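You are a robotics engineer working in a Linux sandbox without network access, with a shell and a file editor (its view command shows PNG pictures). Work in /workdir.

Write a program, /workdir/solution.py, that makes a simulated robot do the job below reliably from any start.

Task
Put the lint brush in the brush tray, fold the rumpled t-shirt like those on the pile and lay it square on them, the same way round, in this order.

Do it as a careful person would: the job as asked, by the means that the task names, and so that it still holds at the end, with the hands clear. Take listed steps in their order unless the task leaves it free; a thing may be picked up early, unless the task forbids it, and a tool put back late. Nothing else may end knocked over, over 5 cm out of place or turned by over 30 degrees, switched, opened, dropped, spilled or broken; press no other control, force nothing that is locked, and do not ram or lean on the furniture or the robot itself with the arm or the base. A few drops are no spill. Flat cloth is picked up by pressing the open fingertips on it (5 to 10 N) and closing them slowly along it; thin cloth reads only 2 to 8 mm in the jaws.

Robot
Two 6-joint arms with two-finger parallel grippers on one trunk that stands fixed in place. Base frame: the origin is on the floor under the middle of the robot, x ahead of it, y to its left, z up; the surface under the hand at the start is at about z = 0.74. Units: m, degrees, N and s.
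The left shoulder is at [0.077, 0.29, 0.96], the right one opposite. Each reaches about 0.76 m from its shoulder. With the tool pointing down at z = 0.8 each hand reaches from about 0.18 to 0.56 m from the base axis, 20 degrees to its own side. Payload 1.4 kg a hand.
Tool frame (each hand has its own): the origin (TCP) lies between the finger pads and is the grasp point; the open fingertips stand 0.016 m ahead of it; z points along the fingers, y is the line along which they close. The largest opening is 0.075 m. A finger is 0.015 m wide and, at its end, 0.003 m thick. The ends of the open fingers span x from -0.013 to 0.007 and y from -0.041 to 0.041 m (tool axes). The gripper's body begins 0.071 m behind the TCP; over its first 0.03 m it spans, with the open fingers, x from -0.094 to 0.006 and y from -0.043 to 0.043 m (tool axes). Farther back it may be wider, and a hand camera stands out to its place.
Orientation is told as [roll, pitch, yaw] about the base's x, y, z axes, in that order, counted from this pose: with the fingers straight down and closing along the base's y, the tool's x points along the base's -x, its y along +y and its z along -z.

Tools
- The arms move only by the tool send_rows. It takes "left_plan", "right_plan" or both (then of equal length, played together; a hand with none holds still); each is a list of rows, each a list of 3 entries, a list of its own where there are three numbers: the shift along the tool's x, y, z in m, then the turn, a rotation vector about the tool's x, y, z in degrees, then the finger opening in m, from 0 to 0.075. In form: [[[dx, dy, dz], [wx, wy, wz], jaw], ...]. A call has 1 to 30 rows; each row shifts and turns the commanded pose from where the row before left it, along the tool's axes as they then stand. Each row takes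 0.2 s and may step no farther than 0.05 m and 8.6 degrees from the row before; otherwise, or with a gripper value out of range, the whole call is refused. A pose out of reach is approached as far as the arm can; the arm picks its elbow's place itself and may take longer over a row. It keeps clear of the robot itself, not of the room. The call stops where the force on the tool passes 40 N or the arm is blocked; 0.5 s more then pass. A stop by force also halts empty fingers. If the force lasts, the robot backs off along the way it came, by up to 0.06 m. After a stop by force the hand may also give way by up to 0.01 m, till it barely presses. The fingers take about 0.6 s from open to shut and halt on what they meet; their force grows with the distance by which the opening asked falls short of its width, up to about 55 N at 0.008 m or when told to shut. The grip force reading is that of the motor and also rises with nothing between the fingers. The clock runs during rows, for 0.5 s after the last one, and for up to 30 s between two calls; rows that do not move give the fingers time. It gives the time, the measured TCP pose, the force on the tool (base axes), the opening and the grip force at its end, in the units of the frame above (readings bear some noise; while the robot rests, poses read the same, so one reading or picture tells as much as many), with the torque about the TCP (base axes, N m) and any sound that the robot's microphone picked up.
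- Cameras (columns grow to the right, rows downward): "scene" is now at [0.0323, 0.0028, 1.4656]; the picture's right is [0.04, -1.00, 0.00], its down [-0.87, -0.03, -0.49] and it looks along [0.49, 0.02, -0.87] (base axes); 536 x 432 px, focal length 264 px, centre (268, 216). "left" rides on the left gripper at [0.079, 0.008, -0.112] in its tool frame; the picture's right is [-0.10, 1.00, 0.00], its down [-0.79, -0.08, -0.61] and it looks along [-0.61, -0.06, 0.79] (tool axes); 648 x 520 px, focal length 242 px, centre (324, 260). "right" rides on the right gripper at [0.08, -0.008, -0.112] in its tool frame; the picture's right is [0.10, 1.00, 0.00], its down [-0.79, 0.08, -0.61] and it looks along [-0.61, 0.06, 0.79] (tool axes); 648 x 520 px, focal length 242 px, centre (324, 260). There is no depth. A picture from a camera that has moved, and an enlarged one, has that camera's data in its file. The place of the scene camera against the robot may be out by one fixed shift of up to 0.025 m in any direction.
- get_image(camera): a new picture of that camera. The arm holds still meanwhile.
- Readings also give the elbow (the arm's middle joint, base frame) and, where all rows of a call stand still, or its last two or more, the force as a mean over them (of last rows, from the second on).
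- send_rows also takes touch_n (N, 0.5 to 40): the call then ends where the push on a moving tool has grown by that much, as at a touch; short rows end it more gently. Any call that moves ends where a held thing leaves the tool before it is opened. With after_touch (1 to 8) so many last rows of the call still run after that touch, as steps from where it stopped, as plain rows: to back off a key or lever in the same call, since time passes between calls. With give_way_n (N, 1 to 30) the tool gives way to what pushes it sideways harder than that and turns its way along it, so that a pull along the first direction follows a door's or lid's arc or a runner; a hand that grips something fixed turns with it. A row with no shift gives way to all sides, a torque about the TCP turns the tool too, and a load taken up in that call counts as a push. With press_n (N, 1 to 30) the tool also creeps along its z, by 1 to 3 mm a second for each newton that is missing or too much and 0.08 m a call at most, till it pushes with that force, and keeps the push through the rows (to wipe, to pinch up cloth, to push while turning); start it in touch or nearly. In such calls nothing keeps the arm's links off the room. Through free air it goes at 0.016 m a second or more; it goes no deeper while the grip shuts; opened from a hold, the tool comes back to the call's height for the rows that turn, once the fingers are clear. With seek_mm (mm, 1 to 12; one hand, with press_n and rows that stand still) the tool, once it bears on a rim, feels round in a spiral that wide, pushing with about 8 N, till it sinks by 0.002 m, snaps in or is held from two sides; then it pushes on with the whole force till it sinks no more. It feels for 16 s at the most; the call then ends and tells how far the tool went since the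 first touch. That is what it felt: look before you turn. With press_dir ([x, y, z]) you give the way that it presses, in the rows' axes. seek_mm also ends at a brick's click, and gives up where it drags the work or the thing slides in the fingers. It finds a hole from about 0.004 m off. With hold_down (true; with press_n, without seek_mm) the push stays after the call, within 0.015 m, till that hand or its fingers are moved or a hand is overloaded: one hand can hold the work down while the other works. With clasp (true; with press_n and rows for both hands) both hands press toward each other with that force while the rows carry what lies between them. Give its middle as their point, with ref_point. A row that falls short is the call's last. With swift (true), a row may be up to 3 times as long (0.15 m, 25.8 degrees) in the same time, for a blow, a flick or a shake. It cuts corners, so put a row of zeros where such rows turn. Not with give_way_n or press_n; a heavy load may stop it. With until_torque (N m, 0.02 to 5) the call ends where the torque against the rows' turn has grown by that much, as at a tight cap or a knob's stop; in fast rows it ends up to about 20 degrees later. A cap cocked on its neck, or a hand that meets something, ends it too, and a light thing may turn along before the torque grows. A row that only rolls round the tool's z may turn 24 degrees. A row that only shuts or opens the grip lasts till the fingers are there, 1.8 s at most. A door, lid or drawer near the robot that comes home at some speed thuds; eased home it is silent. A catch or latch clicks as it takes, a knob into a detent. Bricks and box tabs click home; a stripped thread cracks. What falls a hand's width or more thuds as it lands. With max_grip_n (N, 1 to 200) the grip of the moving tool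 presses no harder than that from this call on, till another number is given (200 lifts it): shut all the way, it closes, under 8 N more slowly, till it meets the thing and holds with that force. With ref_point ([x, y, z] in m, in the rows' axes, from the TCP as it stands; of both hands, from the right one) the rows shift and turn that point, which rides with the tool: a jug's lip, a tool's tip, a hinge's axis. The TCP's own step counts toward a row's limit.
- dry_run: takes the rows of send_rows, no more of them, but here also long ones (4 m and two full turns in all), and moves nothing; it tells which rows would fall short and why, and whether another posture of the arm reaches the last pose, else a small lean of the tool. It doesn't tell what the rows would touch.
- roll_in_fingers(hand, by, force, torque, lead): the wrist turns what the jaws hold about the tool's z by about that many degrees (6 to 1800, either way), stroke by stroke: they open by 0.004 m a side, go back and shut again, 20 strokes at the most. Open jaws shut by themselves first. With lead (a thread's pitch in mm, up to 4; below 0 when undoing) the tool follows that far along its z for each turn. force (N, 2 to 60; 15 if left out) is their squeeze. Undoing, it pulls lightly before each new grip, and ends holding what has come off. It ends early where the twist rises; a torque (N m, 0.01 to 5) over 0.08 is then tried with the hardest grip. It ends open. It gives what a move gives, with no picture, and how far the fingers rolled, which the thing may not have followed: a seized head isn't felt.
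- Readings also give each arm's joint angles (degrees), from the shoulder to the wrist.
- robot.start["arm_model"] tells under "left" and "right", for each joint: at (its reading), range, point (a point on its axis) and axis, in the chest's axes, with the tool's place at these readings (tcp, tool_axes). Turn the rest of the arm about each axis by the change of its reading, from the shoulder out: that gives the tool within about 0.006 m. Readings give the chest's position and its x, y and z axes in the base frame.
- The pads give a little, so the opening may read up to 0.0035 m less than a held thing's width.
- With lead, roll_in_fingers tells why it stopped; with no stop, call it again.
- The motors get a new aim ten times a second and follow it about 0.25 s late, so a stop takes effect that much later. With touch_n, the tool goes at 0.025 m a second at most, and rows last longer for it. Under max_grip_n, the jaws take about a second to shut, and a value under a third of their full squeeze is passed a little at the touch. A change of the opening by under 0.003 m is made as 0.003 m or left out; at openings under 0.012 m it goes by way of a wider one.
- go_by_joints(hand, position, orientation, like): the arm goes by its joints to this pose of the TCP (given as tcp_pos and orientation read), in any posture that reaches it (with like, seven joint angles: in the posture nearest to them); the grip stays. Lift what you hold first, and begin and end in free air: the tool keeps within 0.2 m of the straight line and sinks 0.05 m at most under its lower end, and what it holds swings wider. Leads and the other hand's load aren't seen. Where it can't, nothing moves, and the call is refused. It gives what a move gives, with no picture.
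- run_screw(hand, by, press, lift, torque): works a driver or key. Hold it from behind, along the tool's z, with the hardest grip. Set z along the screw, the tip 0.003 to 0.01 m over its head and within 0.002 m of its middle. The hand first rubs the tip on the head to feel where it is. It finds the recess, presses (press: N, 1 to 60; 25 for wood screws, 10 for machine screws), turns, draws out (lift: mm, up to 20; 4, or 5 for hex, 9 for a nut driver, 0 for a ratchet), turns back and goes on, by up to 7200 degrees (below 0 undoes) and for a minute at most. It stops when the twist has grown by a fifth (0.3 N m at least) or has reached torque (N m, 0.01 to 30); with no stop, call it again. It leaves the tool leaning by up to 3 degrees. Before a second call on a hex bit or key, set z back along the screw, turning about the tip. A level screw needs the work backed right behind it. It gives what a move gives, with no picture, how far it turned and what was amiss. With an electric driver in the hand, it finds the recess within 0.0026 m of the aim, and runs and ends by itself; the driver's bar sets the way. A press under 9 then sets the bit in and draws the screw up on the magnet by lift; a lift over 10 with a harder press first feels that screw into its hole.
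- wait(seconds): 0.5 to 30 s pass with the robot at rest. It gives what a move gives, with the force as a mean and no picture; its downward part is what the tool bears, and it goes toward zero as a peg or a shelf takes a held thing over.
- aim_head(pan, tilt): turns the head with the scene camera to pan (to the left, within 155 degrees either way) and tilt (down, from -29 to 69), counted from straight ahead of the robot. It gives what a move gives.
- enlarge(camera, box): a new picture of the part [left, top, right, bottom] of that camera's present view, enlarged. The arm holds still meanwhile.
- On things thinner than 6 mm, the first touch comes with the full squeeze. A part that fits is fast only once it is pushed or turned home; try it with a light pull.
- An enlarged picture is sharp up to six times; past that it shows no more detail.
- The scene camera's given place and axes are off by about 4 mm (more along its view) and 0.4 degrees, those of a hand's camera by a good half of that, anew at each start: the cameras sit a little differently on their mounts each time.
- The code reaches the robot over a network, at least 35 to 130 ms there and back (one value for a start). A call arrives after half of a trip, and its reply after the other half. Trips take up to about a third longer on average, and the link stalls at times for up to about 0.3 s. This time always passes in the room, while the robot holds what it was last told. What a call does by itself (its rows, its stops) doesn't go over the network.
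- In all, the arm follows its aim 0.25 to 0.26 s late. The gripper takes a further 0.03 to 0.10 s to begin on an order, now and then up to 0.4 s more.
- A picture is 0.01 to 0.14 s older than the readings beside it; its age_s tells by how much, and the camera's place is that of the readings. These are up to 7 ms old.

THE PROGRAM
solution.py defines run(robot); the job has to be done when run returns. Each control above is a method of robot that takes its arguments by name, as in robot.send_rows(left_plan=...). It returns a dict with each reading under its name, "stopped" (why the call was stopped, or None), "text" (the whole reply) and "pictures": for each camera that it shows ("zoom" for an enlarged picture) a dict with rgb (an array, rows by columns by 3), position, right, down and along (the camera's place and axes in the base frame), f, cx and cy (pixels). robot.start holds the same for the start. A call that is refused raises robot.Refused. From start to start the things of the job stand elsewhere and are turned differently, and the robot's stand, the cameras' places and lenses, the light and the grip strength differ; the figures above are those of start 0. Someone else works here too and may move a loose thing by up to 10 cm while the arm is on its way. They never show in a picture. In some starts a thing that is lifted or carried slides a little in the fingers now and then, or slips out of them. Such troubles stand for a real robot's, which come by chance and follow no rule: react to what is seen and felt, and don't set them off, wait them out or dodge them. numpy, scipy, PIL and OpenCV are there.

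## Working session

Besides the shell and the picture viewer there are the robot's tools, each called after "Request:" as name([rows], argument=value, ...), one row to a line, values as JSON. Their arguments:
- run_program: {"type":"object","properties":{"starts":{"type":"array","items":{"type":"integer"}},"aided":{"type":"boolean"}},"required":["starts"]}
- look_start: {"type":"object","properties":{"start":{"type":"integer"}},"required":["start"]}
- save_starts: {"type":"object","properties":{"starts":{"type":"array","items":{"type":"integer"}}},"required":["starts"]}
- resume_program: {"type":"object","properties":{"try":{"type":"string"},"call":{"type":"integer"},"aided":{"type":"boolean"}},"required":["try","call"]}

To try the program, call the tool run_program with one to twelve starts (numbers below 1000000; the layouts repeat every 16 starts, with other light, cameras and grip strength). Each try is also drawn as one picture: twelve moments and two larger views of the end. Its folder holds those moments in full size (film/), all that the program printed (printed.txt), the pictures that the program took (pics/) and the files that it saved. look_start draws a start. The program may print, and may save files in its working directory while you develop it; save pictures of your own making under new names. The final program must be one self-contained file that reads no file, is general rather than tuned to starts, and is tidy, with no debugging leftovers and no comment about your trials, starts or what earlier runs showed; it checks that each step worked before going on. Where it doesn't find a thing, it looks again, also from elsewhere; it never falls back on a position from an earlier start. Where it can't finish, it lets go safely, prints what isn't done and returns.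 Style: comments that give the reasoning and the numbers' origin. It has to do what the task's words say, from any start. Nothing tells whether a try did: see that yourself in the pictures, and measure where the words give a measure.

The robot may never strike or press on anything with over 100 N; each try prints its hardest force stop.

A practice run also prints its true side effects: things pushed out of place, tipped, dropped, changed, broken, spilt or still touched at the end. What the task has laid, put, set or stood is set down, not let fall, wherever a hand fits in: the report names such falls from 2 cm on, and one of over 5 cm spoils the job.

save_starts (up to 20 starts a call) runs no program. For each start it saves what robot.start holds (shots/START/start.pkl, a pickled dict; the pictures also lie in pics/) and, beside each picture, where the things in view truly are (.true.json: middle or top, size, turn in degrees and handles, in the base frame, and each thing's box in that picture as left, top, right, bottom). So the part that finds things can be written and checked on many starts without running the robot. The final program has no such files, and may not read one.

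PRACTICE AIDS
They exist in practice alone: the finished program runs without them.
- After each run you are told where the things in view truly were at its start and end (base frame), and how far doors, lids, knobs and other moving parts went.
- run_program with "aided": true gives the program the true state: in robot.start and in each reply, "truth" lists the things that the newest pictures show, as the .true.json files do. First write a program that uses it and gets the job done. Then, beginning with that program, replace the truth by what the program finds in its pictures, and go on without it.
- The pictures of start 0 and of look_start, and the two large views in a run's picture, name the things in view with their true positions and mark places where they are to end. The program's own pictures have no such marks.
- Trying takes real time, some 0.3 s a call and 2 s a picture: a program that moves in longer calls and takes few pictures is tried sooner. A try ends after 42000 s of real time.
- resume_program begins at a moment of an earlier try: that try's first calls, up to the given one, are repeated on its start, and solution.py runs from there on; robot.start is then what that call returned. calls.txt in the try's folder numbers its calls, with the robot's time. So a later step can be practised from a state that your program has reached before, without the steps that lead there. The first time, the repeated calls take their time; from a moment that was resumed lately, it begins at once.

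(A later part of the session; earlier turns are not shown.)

View /workdir/view/a.png

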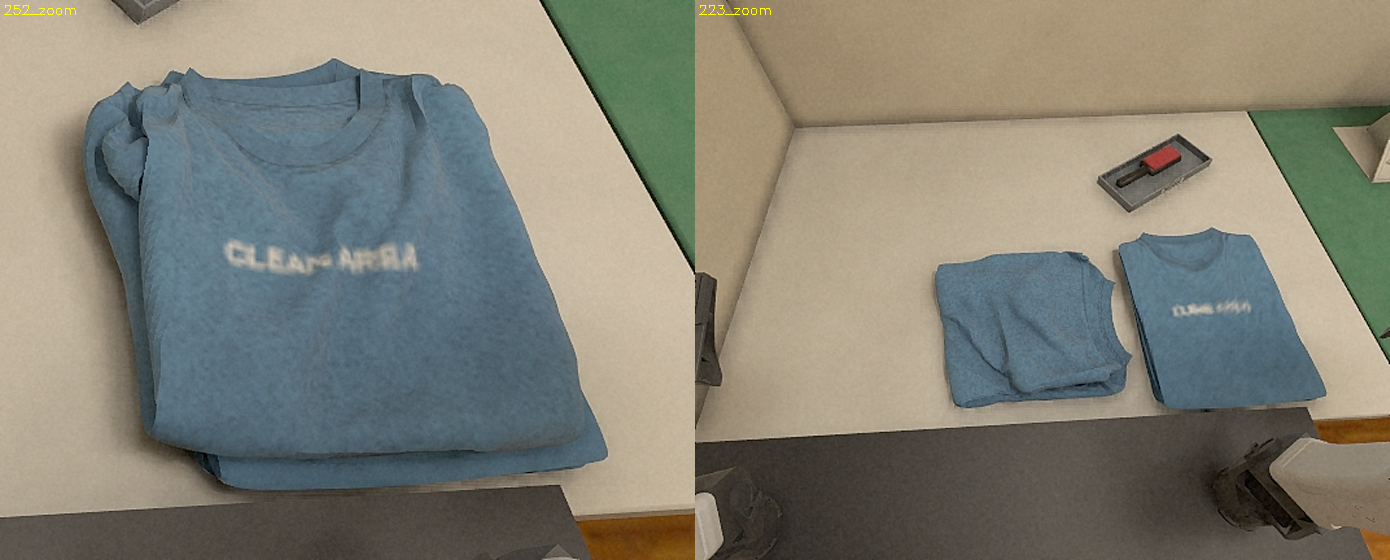

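```bash
cd /workdir; wc -l dev/*.py solution.py; cat solution.py; cat dev/core.py
```

```text
   79 dev/base.py
  155 dev/brush.py
   11 dev/c.py
   27 dev/clear.py
  152 dev/cloth.py
  249 dev/core.py
   34 dev/dbg.py
   34 dev/fake.py
   19 dev/fin.py
   46 dev/kin.py
   11 dev/lays.py
    5 dev/m.py
   17 dev/mont.py
  224 dev/motion.py
   81 dev/planD.py
  157 dev/planP.py
  149 dev/planQ.py
  130 dev/shape.py
   38 dev/sights.py
   33 dev/sim.py
   14 dev/sp.py
   18 dev/st.py
   16 dev/stage.py
   18 dev/t1.py
   23 dev/top.py
   10 dev/v.py
    9 dev/z.py
    6 dev/zs.py
   19 solution.py
 1784 total
import sys;sys.path.insert(0,'/workdir/dev')
from planP import *
import dbg,traceback
def run(robot):
    robot=dbg.Spy(robot);b=Body(robot);k=dbg.which(robot)%6
    hem=[{},dict(apex=.10),dict(roll=.55),dict(apex=.2),{},{}][k]
    try:
        b.face_table();b.park();stow_brush(b);pile=b.pile=Pile(b.look());dbg.state(b,'brush')
        spread(b,pile)
        for n in range(5):
            dbg.state(b,f'down{n}');plan=b.look();lay=Lay(plan,pile);robot.log('lay',lay.face_up,lay.neat(),{k:round(float(v),3) for k,v in lay.measures.items()})
            if n and not lay.face_up and (lay.neat() or n==4): break
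            turn_over(b,pile,plan)
        fold_far(b,pile,lay);dbg.state(b,'strip')
        s=pleat(b,pile);robot.log('S',s);dbg.state(b,'pleat')
        s=fold_hem(b,pile,s,**hem);dbg.state(b,'packet')
        stack(b,pile,s);dbg.state(b,'done')
    except Exception as e: print(repr(e),traceback.format_exc().split('\n')[-6:-3]);b.give_up_hold()
    b.look();b.look((.16,.62,-.6,-.2))
import cv2
import numpy as np
from scipy.spatial.transform import Rotation

HANDS = ("left", "right")
TABLE = 0.74
TIP = 0.016
DOWN = np.diag([-1.0, 1.0, -1.0])
UP = np.array([0.0, 0.0, 1.0])


class Trouble(Exception):
    pass


def unit(v):
    v = np.asarray(v, float)
    return v / np.linalg.norm(v)


def heading(deg):
    return np.array([np.cos(np.radians(deg)), np.sin(np.radians(deg))])


def bearing(v):
    return float(np.degrees(np.arctan2(v[1], v[0])))


def wrap(deg, period=360.0):
    return (deg + period / 2) % period - period / 2


def at(xy, z):
    return np.array([xy[0], xy[1], z], float)


def spin(rotvec):
    return cv2.Rodrigues(np.asarray(rotvec, float))[0]


def tilt(lean, toward):
    """The turn that swings downward fingers by so many degrees toward a bearing."""
    dx, dy = heading(toward)
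    return spin(np.radians(lean) * np.array([dy, -dx, 0.0]))


def attitude(yaw, lean=0.0, toward=0.0):
    """Fingers down, turned by yaw, then leaned so that they point toward a bearing."""
    return tilt(lean, toward) @ spin(np.radians(yaw) * UP) @ DOWN


class Reach:
    """Closed-form joint angles of one arm, with its sizes taken from the robot's arm model."""

    def __init__(self, model, chest):
        point = np.array(model["point"]) + chest
        axes = np.array(model["tool_axes"]).T
        self.base = point[0, :2]
        self.shoulder = np.array([np.linalg.norm(point[1, :2] - self.base), point[1, 2]])
        self.upper = np.linalg.norm(point[3] - point[1])
        self.fore = np.linalg.norm(point[4] - point[3])
        wrist = point[6] + axes[:, 2] * ((point[5] - point[6]) @ axes[:, 2])
        self.neck = np.linalg.norm(wrist - point[4])
        self.tool = axes.T @ (np.array(model["tcp"]) + chest - wrist)
        self.limit = np.array(model["range"])[4:]
        self.bend0 = model["at"][4] - wrap(self._slope(point[4] - point[3]) - self._slope(wrist - point[4], point[4] - point[3]))

    @staticmethod
    def _slope(v, outward=None):
        outward = unit((v if outward is None else outward)[:2])
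        return bearing([v[:2] @ outward, v[2]])

    def solve(self, p, R):
        """Stretch left in the arm (m) and the three wrist angles."""
        wrist = p - R @ self.tool
        out = at(unit(wrist[:2] - self.base), 0)
        side = np.cross(UP, out)
        z = R[:, 2]
        u = unit([z @ out, z[2]])
        v = np.array([np.linalg.norm(wrist[:2] - self.base), wrist[2]]) - self.neck * u - self.shoulder
        d = np.linalg.norm(v)
        cos = (d * d + self.fore ** 2 - self.upper ** 2) / (2 * d * self.fore)
        fore = bearing(v) - np.degrees(np.arccos(np.clip(cos, -1, 1)))
        bend = wrap(fore - bearing(u) + self.bend0)
        swing = 90 + np.degrees(np.arcsin(np.clip(z @ side, -1, 1)))
        axis5 = -u[1] * out + u[0] * UP
        roll = np.degrees(np.arctan2(axis5 @ R[:, 1], -axis5 @ R[:, 0]))
        return self.upper + self.fore - d, np.array([bend, swing, roll]), d

    def slack(self, tip, R):
        """Stretch left in the arm with the fingertips at this pose; below zero it is out of reach."""
        slack, q, d = self.solve(tip - TIP * R[:, 2], R)
        inside = d > 0.13 and np.all(q > self.limit[:, 0] + 4) and np.all(q < self.limit[:, 1] - 4)
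        return slack if inside else -1.0

    def toward(self, p):
        return bearing(p[:2] - self.base)

    def leaned(self, tip, R, lean):
        return tilt(lean, self.toward(tip)) @ R

    def lean(self, tip, R):
        """Least outward lean that reaches the pose with stretch to spare, else the best one."""
        spare = np.clip(0.012 + 0.3 * (tip[2] - 0.82), 0.012, 0.045)
        best = -1.0, 0
        for lean in range(0, 121, 3):
            slack = self.slack(tip, self.leaned(tip, R, lean))
            if slack >= spare:
                return lean
            if slack > best[0] + 0.001:
                best = slack, lean
        return best[1]


# The hand as balls (x, y, z from the fingertips, radius): its camera, the gripper's body and the two ends of its rail.
HAND = np.array([[0.088, 0, -0.137, 0.026], [-0.018, 0, -0.066, 0.056], [-0.077, 0.03, -0.078, 0.033], [-0.077, -0.03, -0.078, 0.033]])
PLATFORM = np.array([0.152, 0.87])


def room(tip, R):
    """How far the hand stays from the platform that the arms stand on."""
    gap = np.maximum((tip + HAND[:, :3] @ R.T)[:, ::2] - PLATFORM, 0)
    return np.min(np.linalg.norm(gap, axis=1) - HAND[:, 3])


def project(pic, points):
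    d = np.asarray(points, float) - pic["position"]
    depth = d @ pic["along"]
    return np.stack([pic["cx"] + pic["f"] * (d @ pic["right"]) / depth,
                     pic["cy"] + pic["f"] * (d @ pic["down"]) / depth], -1)


class Plan:
    """The scene picture redrawn as seen from straight above, for things at height z."""
    CELL = 0.002

    def __init__(self, pic, z, area):
        self.pic, self.z, self.area = pic, z, area
        x0, x1, y0, y1 = area
        self.origin = np.array([x1, y1])
        rows, cols = np.mgrid[:round((x1 - x0) / self.CELL), :round((y1 - y0) / self.CELL)]
        self.xy = self.origin - self.CELL * np.stack([rows, cols], -1)
        uv = project(pic, np.dstack([self.xy, np.full(rows.shape, z)])).astype(np.float32) - 0.5
        h, w = pic["rgb"].shape[:2]
        self.seen = (uv[..., 0] >= 0) & (uv[..., 0] <= w - 1) & (uv[..., 1] >= 0) & (uv[..., 1] <= h - 1)
        self.rgb = cv2.remap(np.ascontiguousarray(pic["rgb"]), uv[..., 0], uv[..., 1], cv2.INTER_LINEAR)
        rgb = cv2.GaussianBlur(self.rgb.astype(np.float32), (0, 0), 0.8) + 4
        grey = rgb.mean(-1)
        table = np.median(rgb[self.seen & (grey >= np.percentile(grey[self.seen], 70))], axis=0)
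        r, g, b = np.moveaxis(np.log(rgb / table), -1, 0)
        self.light = np.exp((r + g + b) / 3)
        self.blueness = b - r
        self.redness = r - (g + b) / 2
        self.blue = self.seen & (b - r > 0.28) & (b - g > 0.03)
        self.red = self.seen & (self.redness > 0.55)

    def cell(self, xy):
        return (self.origin - np.asarray(xy)[..., :2]) / self.CELL

    def lift(self, xy, z):
        """Where a point drawn at xy really is if it lies at height z."""
        eye = np.asarray(self.pic["position"])
        return eye[:2] + (np.asarray(xy) - eye[:2]) * (eye[2] - z) / (eye[2] - self.z)


def disc(radius):
    n = 2 * round(radius / Plan.CELL) + 1
    return cv2.getStructuringElement(cv2.MORPH_ELLIPSE, (n, n))


def opened(mask, radius):
    return cv2.morphologyEx(mask.astype(np.uint8), cv2.MORPH_OPEN, disc(radius)) > 0


def closed(mask, radius):
    return cv2.morphologyEx(mask.astype(np.uint8), cv2.MORPH_CLOSE, disc(radius)) > 0


def grown(mask, radius):
    return cv2.dilate(mask.astype(np.uint8), disc(radius)) > 0


def blobs(mask, least):
    n, labels, stats, _ = cv2.connectedComponentsWithStats(mask.astype(np.uint8))
    order = np.argsort(-stats[1:, cv2.CC_STAT_AREA]) + 1
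    return [labels == i for i in order if stats[i, cv2.CC_STAT_AREA] * Plan.CELL ** 2 >= least]


def filled(mask):
    contours, _ = cv2.findContours(mask.astype(np.uint8), cv2.RETR_EXTERNAL, cv2.CHAIN_APPROX_NONE)
    return cv2.drawContours(np.zeros(mask.shape, np.uint8), contours, -1, 1, -1) > 0


def box_of(points):
    """Middle, bearing of the long side, length and width of the tightest rectangle."""
    middle, (a, b), angle = cv2.minAreaRect((points * 1000).astype(np.float32))
    if a < b:
        a, b, angle = b, a, angle + 90
    return np.array(middle) / 1000, wrap(angle, 180), a / 1000, b / 1000


BRUSH_TOP = 0.025
PAD_LENGTH = 0.091
PAD_TO_MIDDLE = 0.044


def find_pad(plan):
    """Middle, bearing and length of the brush's red pad, as drawn in the plan."""
    for pad in blobs(opened(plan.red, 0.004), 0.0008):
        centre, yaw, length, width = box_of(plan.xy[pad])
        if 0.06 < length < 0.16 and width < 0.085:
            return centre, yaw, length
    return None


def find_brush(plan):
    """Middle of the brush and the bearing from its handle to its head."""
    dark = plan.seen & (plan.light < 0.3) & ~plan.blue & ~plan.red
    pad = find_pad(plan)
    if pad:
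        centre, yaw = plan.lift(pad[0], TABLE + BRUSH_TOP), pad[1]
        rel = plan.lift(plan.xy[dark], TABLE + BRUSH_TOP / 2) - centre
        along, beside = rel @ heading(yaw), np.abs(rel @ heading(yaw + 90))
        handle = along[(np.abs(along) > 0.06) & (np.abs(along) < 0.14) & (beside < 0.018)]
        if len(handle) > 60:
            yaw = wrap(yaw + 180) if np.median(handle) > 0 else yaw
            return centre - PAD_TO_MIDDLE * heading(yaw), yaw
    # Pad down or on its side the brush is a dark bar, wider at the head.
    for blob in blobs(opened(closed(dark | plan.red, 0.004), 0.005), 0.003):
        points = plan.lift(plan.xy[blob], TABLE + BRUSH_TOP / 2)
        middle, yaw, length, width = box_of(points)
        if 0.16 < length < 0.23 and 0.025 < width < 0.075:
            return middle, yaw if (points.mean(0) - middle) @ heading(yaw) > 0 else wrap(yaw + 180)
    return None


TRAY_RIM = 0.024


def find_tray(plan):
    """Middle, bearing, length and width of the shallow grey tray."""
    around = cv2.GaussianBlur(cv2.dilate(cv2.medianBlur(plan.light, 5), np.ones((71, 71), np.uint8)), (0, 0), 10)
    dull = plan.seen & (plan.light < 0.72 * around) & ~grown(plan.blue, 0.004)
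    for blob in blobs(opened(filled(closed(dull, 0.004)), 0.012), 0.015):
        middle, yaw, length, width = box_of(plan.lift(plan.xy[blob], TABLE + TRAY_RIM / 2))
        full = blob.sum() * Plan.CELL ** 2 / (length * width)
        if 0.2 < length < 0.34 and 0.08 < width < 0.18 and full > 0.8 and abs(np.median(plan.redness[blob])) < 0.4:
            return middle, yaw, length, width
    return None
```

```bash
cd /workdir; cat dev/motion.py
```

```text
from core import *

OPEN = 0.075
WORK = (0.18, 0.94, -0.66, 0.49)
LEFTMOST = 0.457


class Grip:
    """A pinch astride an edge: one finger lands on the table, the other on the cloth."""

    def __init__(self, edge, inward, yaw, deep=0.012, opening=0.052, dip=0, lean=0, sweep=0.0):
        self.edge, self.inward, self.xy, self.sweep = edge, inward, edge + deep * inward, sweep * inward
        self.yaw, self.opening, self.dip, self.lean = yaw, opening, dip, lean

    def spot(self, shift, R):
        """Where the hand goes and how wide it opens: next to the wall or the platform it stays back and opens wider."""
        xy = self.xy + shift - self.sweep
        if xy[1] + self.opening / 2 > LEFTMOST:
            return np.array([xy[0], LEFTMOST - self.opening / 2]), self.opening
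        while room(at(xy, TABLE - 0.015), R) < 0.014:
            xy = xy + [0.001, 0]
        return xy, min(self.opening + 2 * max((xy - self.xy - shift + self.sweep) @ self.inward, 0), OPEN)


class Body:
    """The robot, moved by fingertip poses in the base frame."""

    def __init__(self, robot):
        self.robot = robot
        self.now = robot.start
        self.reach = {h: Reach(robot.start["arm_model"][h], robot.start["chest position"]) for h in HANDS}
        self.aim = {h: self.pose(h) for h in HANDS}
        self.jaw = {h: min(OPEN, self.width(h)) for h in HANDS}
        self.shifts = [np.zeros(2)]
        self.touch = {}

    def pose(self, hand):
        R = Rotation.from_euler("xyz", self.now[hand + "_orientation"], degrees=True).as_matrix() @ DOWN
        return np.array(self.now[hand + "_tcp_pos"]) + TIP * R[:, 2], R

    def offset(self):
        """What the hands' cameras have found so far of the scene camera's error."""
        return np.median(self.shifts, axis=0)

    def width(self, hand):
        return self.now[hand + "_width"]

    def play(self, tracks, **options):
        count = len(next(iter(tracks.values())))
        for first in range(0, count, 30):
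            plans = {}
            for hand, track in tracks.items():
                p, R = self.aim[hand]
                rows = []
                for p2, R2, jaw in track[first:first + 30]:
                    shift = R.T @ (p2 - p - TIP * (R2[:, 2] - R[:, 2]))
                    turn = Rotation.from_matrix(R.T @ R2).as_rotvec(degrees=True)
                    rows.append([shift.tolist(), turn.tolist(), float(np.clip(jaw, 0, OPEN))])
                    p, R = p2, R2
                plans[hand + "_plan"] = rows
            self.now = self.robot.send_rows(**plans, **options)
            short = any("out of reach" in key for key in self.now)
            for hand, track in tracks.items():
                p, R, self.jaw[hand] = track[first:first + 30][-1]
                self.aim[hand] = self.pose(hand) if self.now["stopped"] or short else (p, R)
            if self.now["stopped"] or short:
                return False
        return True

    def tracks(self, ways, step):
        """Rows through each hand's waypoints (position, attitude, jaw; None keeps the value)."""
        last = {h: (*self.aim[h], self.jaw[h]) for h in ways}
        tracks = {h: [] for h in ways}
        for k in range(len(next(iter(ways.values())))):
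            goal = {h: [old if new is None else new for new, old in zip(ways[h][k], last[h])] for h in ways}
            spins = {h: Rotation.from_matrix(last[h][1].T @ goal[h][1]).as_rotvec() for h in ways}
            size = step[k] if isinstance(step, list) else step
            n = max(max(np.linalg.norm(goal[h][0] - last[h][0]) / size, np.degrees(np.linalg.norm(spins[h])) / 8.4) for h in ways)
            n = max(1, int(np.ceil(n - 1e-6)))
            for h in ways:
                p, R, jaw = last[h]
                tracks[h] += [(p + (goal[h][0] - p) * s, R @ spin(spins[h] * s), jaw + (goal[h][2] - jaw) * s)
                              for s in np.arange(1, n + 1) / n]
                last[h] = tracks[h][-1]
        return tracks

    def go(self, ways, step=0.045, rest=0, **options):
        """Move through waypoints, leaning the fingers outward wherever the reach asks for it."""
        tracks = self.tracks({h: way if isinstance(way, list) else [way] for h, way in ways.items()}, step)
        for h, track in tracks.items():
            reach = self.reach[h]
            leans = np.array([reach.lean(p, R) for p, R, _ in track])
            rows = np.arange(len(track))
            leans = (leans - 5 * np.abs(rows[:, None] - rows)).max(1)
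            tracks[h] = [(p, reach.leaned(p, R, lean), jaw) for (p, R, jaw), lean in zip(track, leans)]
        return self.play({h: track + track[-1:] * rest for h, track in self.tracks(tracks, 0.047).items()}, **options)

    def must(self, ways, **how):
        if not self.go(ways, **how):
            raise Trouble(self.now["stopped"] or "a pose was out of reach")

    def settle(self, goals, within=0.003, tries=3):
        """The soft joints stop short of the aim; shift the aim by what is missing."""
        for _ in range(tries):
            miss = {h: goal - self.pose(h)[0] for h, goal in goals.items()}
            miss = {h: m for h, m in miss.items() if np.abs(m).max() >= within}
            if not miss or not self.play({h: [(self.aim[h][0] + np.clip(0.8 * m, -0.015, 0.015), self.aim[h][1], self.jaw[h])] for h, m in miss.items()}):
                break

    def jaws(self, hands, openings, **options):
        return self.play({h: [(*self.aim[h], jaw) for jaw in openings] for h in hands}, **options)

    def park(self, hands=HANDS):
        homes = {"left": (np.array([0.2, 0.33, 1.005]), attitude(0, 15), OPEN),
                 "right": (np.array([0.18, -0.48, 0.985]), attitude(-50, 10, -50), OPEN)}
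        self.go({h: [(homes[h][0] + [0.1, 0, -0.02], *homes[h][1:]), homes[h]] for h in hands})

    def give_up_hold(self):
        """Lower whatever is still held, let go and draw both hands back."""
        holding = [h for h in HANDS if self.jaw[h] < 0.005 and self.width(h) > 0.001]
        if holding:
            self.go({h: (at(np.maximum(self.aim[h][0][:2], [0.27, -1]), TABLE + 0.012), None, None) for h in holding}, step=0.02)
        self.jaws(HANDS, [0.045])
        low = [h for h in HANDS if self.aim[h][0][2] < 0.9]
        if low:
            self.go({h: (at(np.maximum(self.aim[h][0][:2], [0.27, -1]), 0.91), None, None) for h in low})
        for h in sorted(HANDS, key=lambda h: abs(self.aim[h][0][1] - self.reach[h].base[1])):
            self.park([h])

    def face_table(self):
        self.now = self.robot.aim_head(pan=-3, tilt=57)
        self.view = self.robot.get_image(camera="scene")["pictures"]["scene"]

    def look(self, area=WORK):
        """Plan of the table from an enlarged scene picture that just covers it."""
        corners = [(x, y, TABLE) for x in area[:2] for y in area[2:]]
        uv = project(self.view, corners)
        h, w = self.view["rgb"].shape[:2]
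        box = np.r_[np.clip(uv.min(0) - 4, 0, [w, h]), np.clip(uv.max(0) + 4, 0, [w, h])]
        pic = self.robot.enlarge(camera="scene", box=[int(v) for v in box])["pictures"]["zoom"]
        return Plan(dict(pic, position=pic["position"] + np.array([0.004, 0.001, -0.013])), TABLE + 0.005, area)

    def glance(self, hand, xy, z=TABLE + 0.005, size=0.12):
        pic = self.robot.get_image(camera=hand)["pictures"][hand]
        return Plan(pic, z, (xy[0] - size, xy[0] + size, xy[1] - size, xy[1] + size))

    def level(self, hand, xy, grip, surface=TABLE):
        """An attitude that reaches the spot and leans only about the closing line, but for the outer finger's dip."""
        reach = self.reach[hand]
        outward = 1 if abs(wrap(grip.yaw - reach.toward(xy))) < 90 else -1
        options = [tilt(grip.dip, bearing(grip.inward)) @ attitude(grip.yaw, outward * lean, grip.yaw) for lean in sorted(range(grip.lean or -30, 43, 2), key=abs)]
        score = [min(reach.slack(at(xy, surface + 0.05), R) - 0.014, reach.slack(at(xy, surface), R) - 0.008,
                     room(at(xy, surface - 0.015), R) - 0.012, 0) for R in options]
        return options[int(np.argmax(score))]

    def hover(self, grips, z=TABLE + 0.045):
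        """Bring the hands over their spots, well clear of the platform that the arms stand on."""
        ways = {}
        for h, (xy, R, opening) in grips.items():
            p = self.aim[h][0]
            ways[h] = [(np.array([max(p[0], 0.3, xy[0] - 0.05), p[1], min(p[2], 0.95)]), None, opening),
                       (np.array([max(xy[0] - 0.01, 0.25), xy[1] + 0.13 * (self.reach[h].base[1] - xy[1]), z + 0.05]), R, None), (at(xy, z), R, None)]
        self.must(ways)

    def pinch(self, spots, surface=TABLE, force=6, openings={}, sweeps={}):
        """Press the hovering, open fingertips on the cloth and close them. Returns the hands that got nothing."""
        above = {}
        for h, xy in spots.items():
            R = self.aim[h][1]
            above[h] = at(xy - 0.025 * R[:2, 2], surface + 0.022 + abs(R[2, 1]) * self.jaw[h] / 2)
        self.play(self.tracks({h: [(above[h] + self.aim[h][0] - self.pose(h)[0], None, openings.get(h))] for h in spots}, 0.03))
        self.settle(above, tries=2)
        self.play(self.tracks({h: [(self.aim[h][0] - 0.024 * UP, None, None)] for h in spots}, 0.013))
        miss = {}
        for h, xy in spots.items():
            p, R = self.pose(h)
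            line = unit(at(R[:2, 1], 0))
            miss[h] = line * np.clip(1.4 * (at(xy, 0) - p) @ line, -0.02, 0.02) + 1.25 * at(sweeps.get(h, (0, 0)), 0)
            if room(self.aim[h][0] + miss[h] - 0.02 * UP, R) < 0.012 and miss[h][0] < 0:
                del miss[h]
        pressed = self.press_shut(list(spots), surface, force, miss=miss, slow=any(np.any(v) for v in sweeps.values()))
        return [h for h in spots if not pressed or not 0.001 < self.width(h) < 0.025]

    def press_shut(self, hands, surface, force, lift=0.07, miss={}, slow=False):
        """Press the open fingertips down, close them slowly and lift."""
        down = unit(sum(-self.aim[h][1][2] for h in hands))
        # Each row: the part of the sideways shift made, and the part of the way to a gap of 14 mm (above 1: shut).
        rows = [(0, 0)] * 4 + ([(0.3, 0), (0.6, 0), (0.8, 0.1), (1, 0.25), (1, 0.4), (1, 0.55), (1, 0.7), (1, 0.85), (1, 1)] if slow else [(0.55, 0.375), (1, 0.69), (1, 1)]) + [(1, 1.1)] * 3
        for attempt in range(3):
            tracks = {}
            for h in hands:
                (p, R), wide = self.aim[h], self.jaw[h] - 0.014
                # The lower finger of a dipped hand would rise off the table as it closes: the hand sinks by as much.
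                tracks[h] = [(p + shift * miss.get(h, 0) - (0.0002 * (i + 1) + shut * wide / 2 * abs(R[2, 1])) * UP, R, 0 if shut > 1 else self.jaw[h] - shut * wide)
                             for i, (shift, shut) in enumerate(rows)]
            pressed = self.play(tracks, press_n=force, press_dir=down.tolist(), max_grip_n=35)
            if pressed:
                break
            # Cloth that gives between the fingers can end the call early, as if it had been lost: press again and finish.
            self.jaw.update({h: min(self.width(h), OPEN) for h in hands})
            rows, miss = [(0, 0)] * 3 + [(0, 1)] + [(0, 1.1)] * 3, {}
        self.touch.update({h: self.pose(h)[0] for h in hands})
        self.play(self.tracks({h: [(self.aim[h][0] + lift * UP, None, 0)] for h in hands}, 0.035))
        low = [h for h in hands if self.pose(h)[0][2] < self.touch[h][2] + 0.012]
        if low:
            self.play({h: [(self.aim[h][0] + 0.03 * UP, self.aim[h][1], 0)] for h in low})
        for h in hands:
            p, R = self.aim[h]
            crept = R @ down
            self.aim[h] = p + crept * (self.pose(h)[0][2] + 0.003 - p[2]) / crept[2], R
        return pressed

    def release(self, sweeps, opening=0.025):
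        """Open, brush the edge that stood in the jaws flat by the given sweep, and draw back."""
        ways = {}
        for h, sweep in sweeps.items():
            p, R = self.aim[h]
            away = unit(UP - R[:, 2])
            swept = p + at(sweep, 0.002)
            if min(room(swept + s * away, R) for s in (0.04, 0.09)) < 0.015:
                away = UP
            ways[h] = [(p + 0.0005 * UP, R, opening), (p + 0.001 * UP, R, opening), (swept, R, opening),
                       (swept + 0.04 * away, R, opening), (swept + 0.09 * away, R, opening)]
        self.go(ways, step=[0.02, 0.02, 0.012, 0.02, 0.045])
```

```bash
cd /workdir; cat dev/planP.py
```

```text
from cloth import *


def fold_far(body, pile, lay, hem_width=0.25, grip_out=0.165, short=0.03, end_lean=28, rise=0.7):
    edge = lay.side.edge
    neck = (lay.collar - lay.point) @ lay.across
    # The fold runs from the shoulder, as far from the collar's middle as the near fold is, to the hem.
    point = lay.collar + (np.clip(neck + 0.138, 0.27, 0.292) - neck) * lay.across
    axis = unit(lay.point + ((lay.side.corner - lay.point) @ lay.axis) * lay.axis + hem_width * lay.across - point)
    across = np.array([axis[1], -axis[0]])
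    corner = edge[np.argmax(edge @ (across + axis))]
    top = walk(edge, int(np.argmax(edge @ (across - 0.5 * axis))), int(np.argmax(edge @ -axis)))
    top = top[np.linalg.norm(top - top[0], axis=1) > 0.025]
    sleeve = top[np.argmin(np.abs((top - point) @ across - grip_out))]
    body.robot.log('far', point.round(3), round(bearing(axis), 1), 'neck', round(neck, 3), 'corner', corner, sleeve)
    turned = min(bearing(lay.side.across), 3)
    grips = {"left": Grip(corner - 0.008 * across, heading(turned - 108), turned - 18, 0.008, 0.045),
             "right": Grip(sleeve, heading(turned + 120), turned + 30, 0.008, 0.044)}
    spots = take(body, lay.plan, pile, grips)
    beyond = {h: (g.xy - point) @ across - {"left": 0.0, "right": 0.027}[h] for h, g in grips.items()}

    def place(h, part, z, more=0.0):
        """part: 1 at the grip, 0 over the fold, -1 at the mirrored grip."""
        lean = np.interp(part, [-1, 1], [end_lean, 20])
        yaw = grips[h].yaw * np.clip(part, -0.4, 1)
        return at(spots[h] + ((part - 1) * beyond[h] - more) * across, TABLE + z), tilt(lean, 0) @ attitude(yaw), None

    body.must({h: [place(h, 0.55, 0.02 + 0.6 * rise * b), place(h, 0, 0.015 + rise * b), place(h, -0.5, 0.02 + 0.5 * rise * b), place(h, -1, 0.04, -short)] for h, b in beyond.items()}, step=0.025)
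    now = body.look()
    fold, direction = side_line(now, shirt_mask(now, pile.mask), np.linspace(0.0, 0.26, 20), 1)
    wide = {h: (fold + direction * ((g.xy - fold) @ axis) - point) @ across for h, g in grips.items()}
    body.robot.log('held', {h: round(w, 4) for h, w in wide.items()})
    more = {h: np.clip(2 * (w - {"left": 0.0, "right": 0.012}[h]), 0.0, 0.06) - short for h, w in wide.items()}
    body.must({h: [place(h, -1, 0.03, more[h] - 0.004), place(h, -1, 0.012, more[h])] for h in HANDS}, step=0.015)
    body.release({h: -0.015 * across for h in HANDS})
    body.park()


def corners_of(plan, mask, end):
    """A strip's near and far corners at one end (-1: right, 1: left), and its direction."""
    edge, near, far, axis, across = strip_of(plan, mask)
    return edge, axis, across, [ends_of_line(plan, mask, line[0] + inset * across, line[1])[end > 0] - inset * across for line, inset in ((near, 0.018), (far, -0.018))]


def pleat(body, pile, grip_y=0.25, hem_y=0.215):
    """Draw the hem into the right hand's reach; the slack goes into a loose pleat."""
    plan = body.look()
    mask = shirt_mask(plan, pile.mask)
    edge, axis, across, shoulders = corners_of(plan, mask, -1)
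    middle = np.mean(shoulders, axis=0)
    hem = ends_of_line(plan, mask, middle, axis)[1]
    body.robot.log('strip', round(bearing(axis), 1), shoulders, hem, [round(float(np.ptp(np.array(ends_of_line(plan, mask, middle + s * axis, across)) @ across)), 3) for s in np.arange(0.02, 0.66, 0.07)])
    sides = ends_of_line(plan, mask, middle + (grip_y - middle[1]) * axis, across)
    grips = {"left": Grip(sides[1], -across, bearing(across) - 90, 0.006, 0.044, dip=5), "right": Grip(sides[0], across, bearing(across) + 90, 0.006, 0.044, dip=5, lean=40)}
    spots = take(body, plan, pile, grips)
    draw = hem[1] - hem_y
    turns = {h: body.aim[h][1] for h in HANDS}
    body.must({h: [(at(spots[h] - part * draw * axis, z), turns[h], None) for part, z in ((0.2, 0.795), (0.7, 0.8), (1, 0.78), (1, 0.765))] for h in HANDS}, step=0.025)
    body.release({"left": -0.003 * across, "right": 0.003 * across})
    body.park()
    return middle, axis, (hem - middle) @ axis


class Pair:
    """Both hands on opposite side edges of the cloth, a fixed span apart."""

    def __init__(self, body, span):
        self.body, self.span = body, span

    def move(self, stops, step, **how):
        """stops: middle, height, bearing from the left hand to the right one, and the two attitudes."""
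        ways = {h: [(at(xy + side * self.span / 2 * heading(turn), z), attitudes[k], None) for xy, z, turn, *attitudes in stops]
                for k, (h, side) in enumerate((("left", -1), ("right", 1)))}
        self.body.must(ways, step=step, **how)


def fold_hem(body, pile, strip, short=0.025, apex=0.15, band=0.012, roll=1.0, taut=0.008):
    shoulders, axis, length = strip
    across = np.array([axis[1], -axis[0]])
    turned = bearing(across)
    plan = body.look()
    mask = shirt_mask(plan, pile.mask)
    edge = outline(plan, mask)
    near, far = (edge[np.argmax(edge @ (axis + sign * 0.7 * across))] for sign in (-1, 1))
    along = unit(far - near)
    inward = np.array([along[1], -along[0]])
    body.robot.log('hem', near, far)
    grips = {"left": Grip(far + band * inward, -along, bearing(along) - 90, 0.006, 0.044, dip=5),
             "right": Grip(near + band * inward, along, bearing(along) + 90, 0.006, 0.044, dip=5, lean=36)}
    spots = take(body, plan, pile, grips)
    body.robot.log('spots', spots, body.touch)
    pair = Pair(body, np.linalg.norm(body.touch["right"][:2] - body.touch["left"][:2]) + taut)
    base = shoulders + body.offset()
    first = ((spots["left"] + spots["right"]) / 2 - base) @ axis
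    land = short + band + 0.005

    def go(stops, step):
        pair.move([(base + up * axis, TABLE + z, turned + 180, tilt(left[1], 180) @ attitude(-90 + roll * left[0]), tilt(right[2], 90) @ tilt(right[1], 0) @ attitude(90 - roll * right[0])) for up, z, left, right in stops], step)

    go([(first - 0.05, 0.075, (10, 10), (5, 8, 38)), (land + 0.27, 0.7 * apex + 0.02, (70, 15), (40, 22, 25)), (land + 0.21, apex, (130, 12), (100, 25, 10)), (land + apex - 0.02, apex, (150, 0), (135, 12, 0))], 0.03)
    body.look()
    go([(land + 0.05, 0.08, (148, 0), (150, 0, 0)), (land, 0.04, (146, 0), (158, 0, 0))], 0.025)
    goals = {h: body.aim[h][0] for h in HANDS}
    body.settle(goals, tries=2)
    body.look()
    body.play(body.tracks({h: [(body.aim[h][0] - 0.02 * UP, None, None)] for h in HANDS}, 0.013))
    body.release({h: -0.012 * axis for h in HANDS})
    body.park()
    body.look((0.18, 0.6, -0.3, 0.2))
    return strip


def stack(body, pile, strip, below=0.045):
    shoulders = strip[0]
    plan = body.look()
    plan = Plan(plan.pic, TABLE + 0.01, plan.area)
    mask = shirt_mask(plan, pile.mask)
    edge, axis = outline(plan, mask), strip[1]
    across = np.array([axis[1], -axis[0]])
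    sides = ends_of_line(plan, mask, shoulders + below * axis, across)
    turned = bearing(across)
    body.robot.log('packet', round(turned, 1), 'size', np.ptp(edge @ axis).round(3), np.ptp(edge @ across).round(3), sides, shoulders)
    deep = [max(0.018, abs((shoulders - side) @ across) - 0.132 + 0.016) for side in sides]
    grips = {"left": Grip(sides[0], heading(turned), turned - 90, deep[0], 0.064, dip=8, sweep=max(deep[0] - 0.022, 0.002)),
             "right": Grip(sides[1], heading(turned + 183), turned + 93, deep[1], 0.066, dip=10, lean=24, sweep=max(deep[1] - 0.022, 0.002))}
    spots = take(body, plan, pile, {"left": grips["left"]}, force=8)
    body.must({"left": (None, tilt(48, -100) @ attitude(-85), None)})
    spots.update(take(body, plan, pile, {"right": grips["right"]}, force=8))
    body.robot.log('spots', spots, body.touch)
    pair = Pair(body, (body.touch["right"] - body.touch["left"])[:2] @ across + 0.008)
    mid = (body.touch["left"] + body.touch["right"])[:2] / 2
    held = (grips["left"].xy + grips["right"].xy) / 2
    hang, over = (edge @ axis).max() - held @ axis, held @ axis - (edge @ axis).min()
    ahead = heading(wrap(pile.yaw, 180))
    left = np.array([-ahead[1], ahead[0]])
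    last = bearing(ahead) - 90
    end = pile.middle + body.offset() + (hang - over) / 2 * ahead
    start = end - (hang - 0.016) * ahead
    high = PILE_TOP + hang + 0.035
    body.robot.log('carry', pair.span, round(hang, 3), round(over, 3), start, end)

    def go(stops, step, **how):
        pair.move([(xy, z, turn, tilt(l[2], 0) @ tilt(l[1], -90) @ attitude(l[0]), tilt(r[2], 0) @ tilt(r[1], 90) @ attitude(r[0])) for xy, z, turn, l, r in stops], step, **how)

    go([(mid + 0.025 * axis, 0.85, turned, (-85, 55, 0), (90, 5, 0)), (mid + 0.08 * axis, 0.95, turned, (-85, 72, 0), (80, 0, 10)), (mid + 0.14 * axis, 1.04, turned - 10, (-85, 78, 0), (65, 0, 20))], 0.03)
    body.robot.get_image(camera="scene")
    go([(np.array([0.39, 0.03]), 1.05, -85, (-85, 75, 5), (-25, 55, 15)), (np.array([0.39, -0.02]), 1.06, -90, (-75, 75, 5), (-105, 60, 20))], 0.03)
    body.robot.get_image(camera="scene")
    go([(np.array([0.37, -0.09]), high, -90, (-55, 75, 0), (-130, 50, 25)), (np.array([0.33, -0.27]), high, -90, (-40, 72, 0), (-140, 0, 30)), (start, high, last, (-35, 72, 0), (-155, -15, 25))], 0.03, rest=2)
    body.robot.get_image(camera="scene")
    go([(start, high - 0.035, last, (-35, 72, 0), (-155, -15, 25)), (start + 0.05 * ahead, high - 0.075, last, (-35, 70, 10), (-155, -5, 22)),
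        (end - 0.05 * ahead, PILE_TOP + 0.11, last, (-30, 55, 25), (-150, 10, 18)),
        (end - 0.01 * ahead, PILE_TOP + 0.055, last, (-25, 52, 25), (-148, 15, 10)), (end, PILE_TOP + 0.025, last, (-20, 52, 25), (-145, 15, 5))], 0.025)
    body.robot.get_image(camera="scene")
    body.release({"left": 0.018 * left, "right": -0.018 * left}, opening=0.03)
    body.go({"left": (np.array([0.35, -0.08, 0.93]), attitude(-30), None), "right": (np.array([0.35, -0.52, 0.96]), attitude(-80), None)})
    body.park()
```

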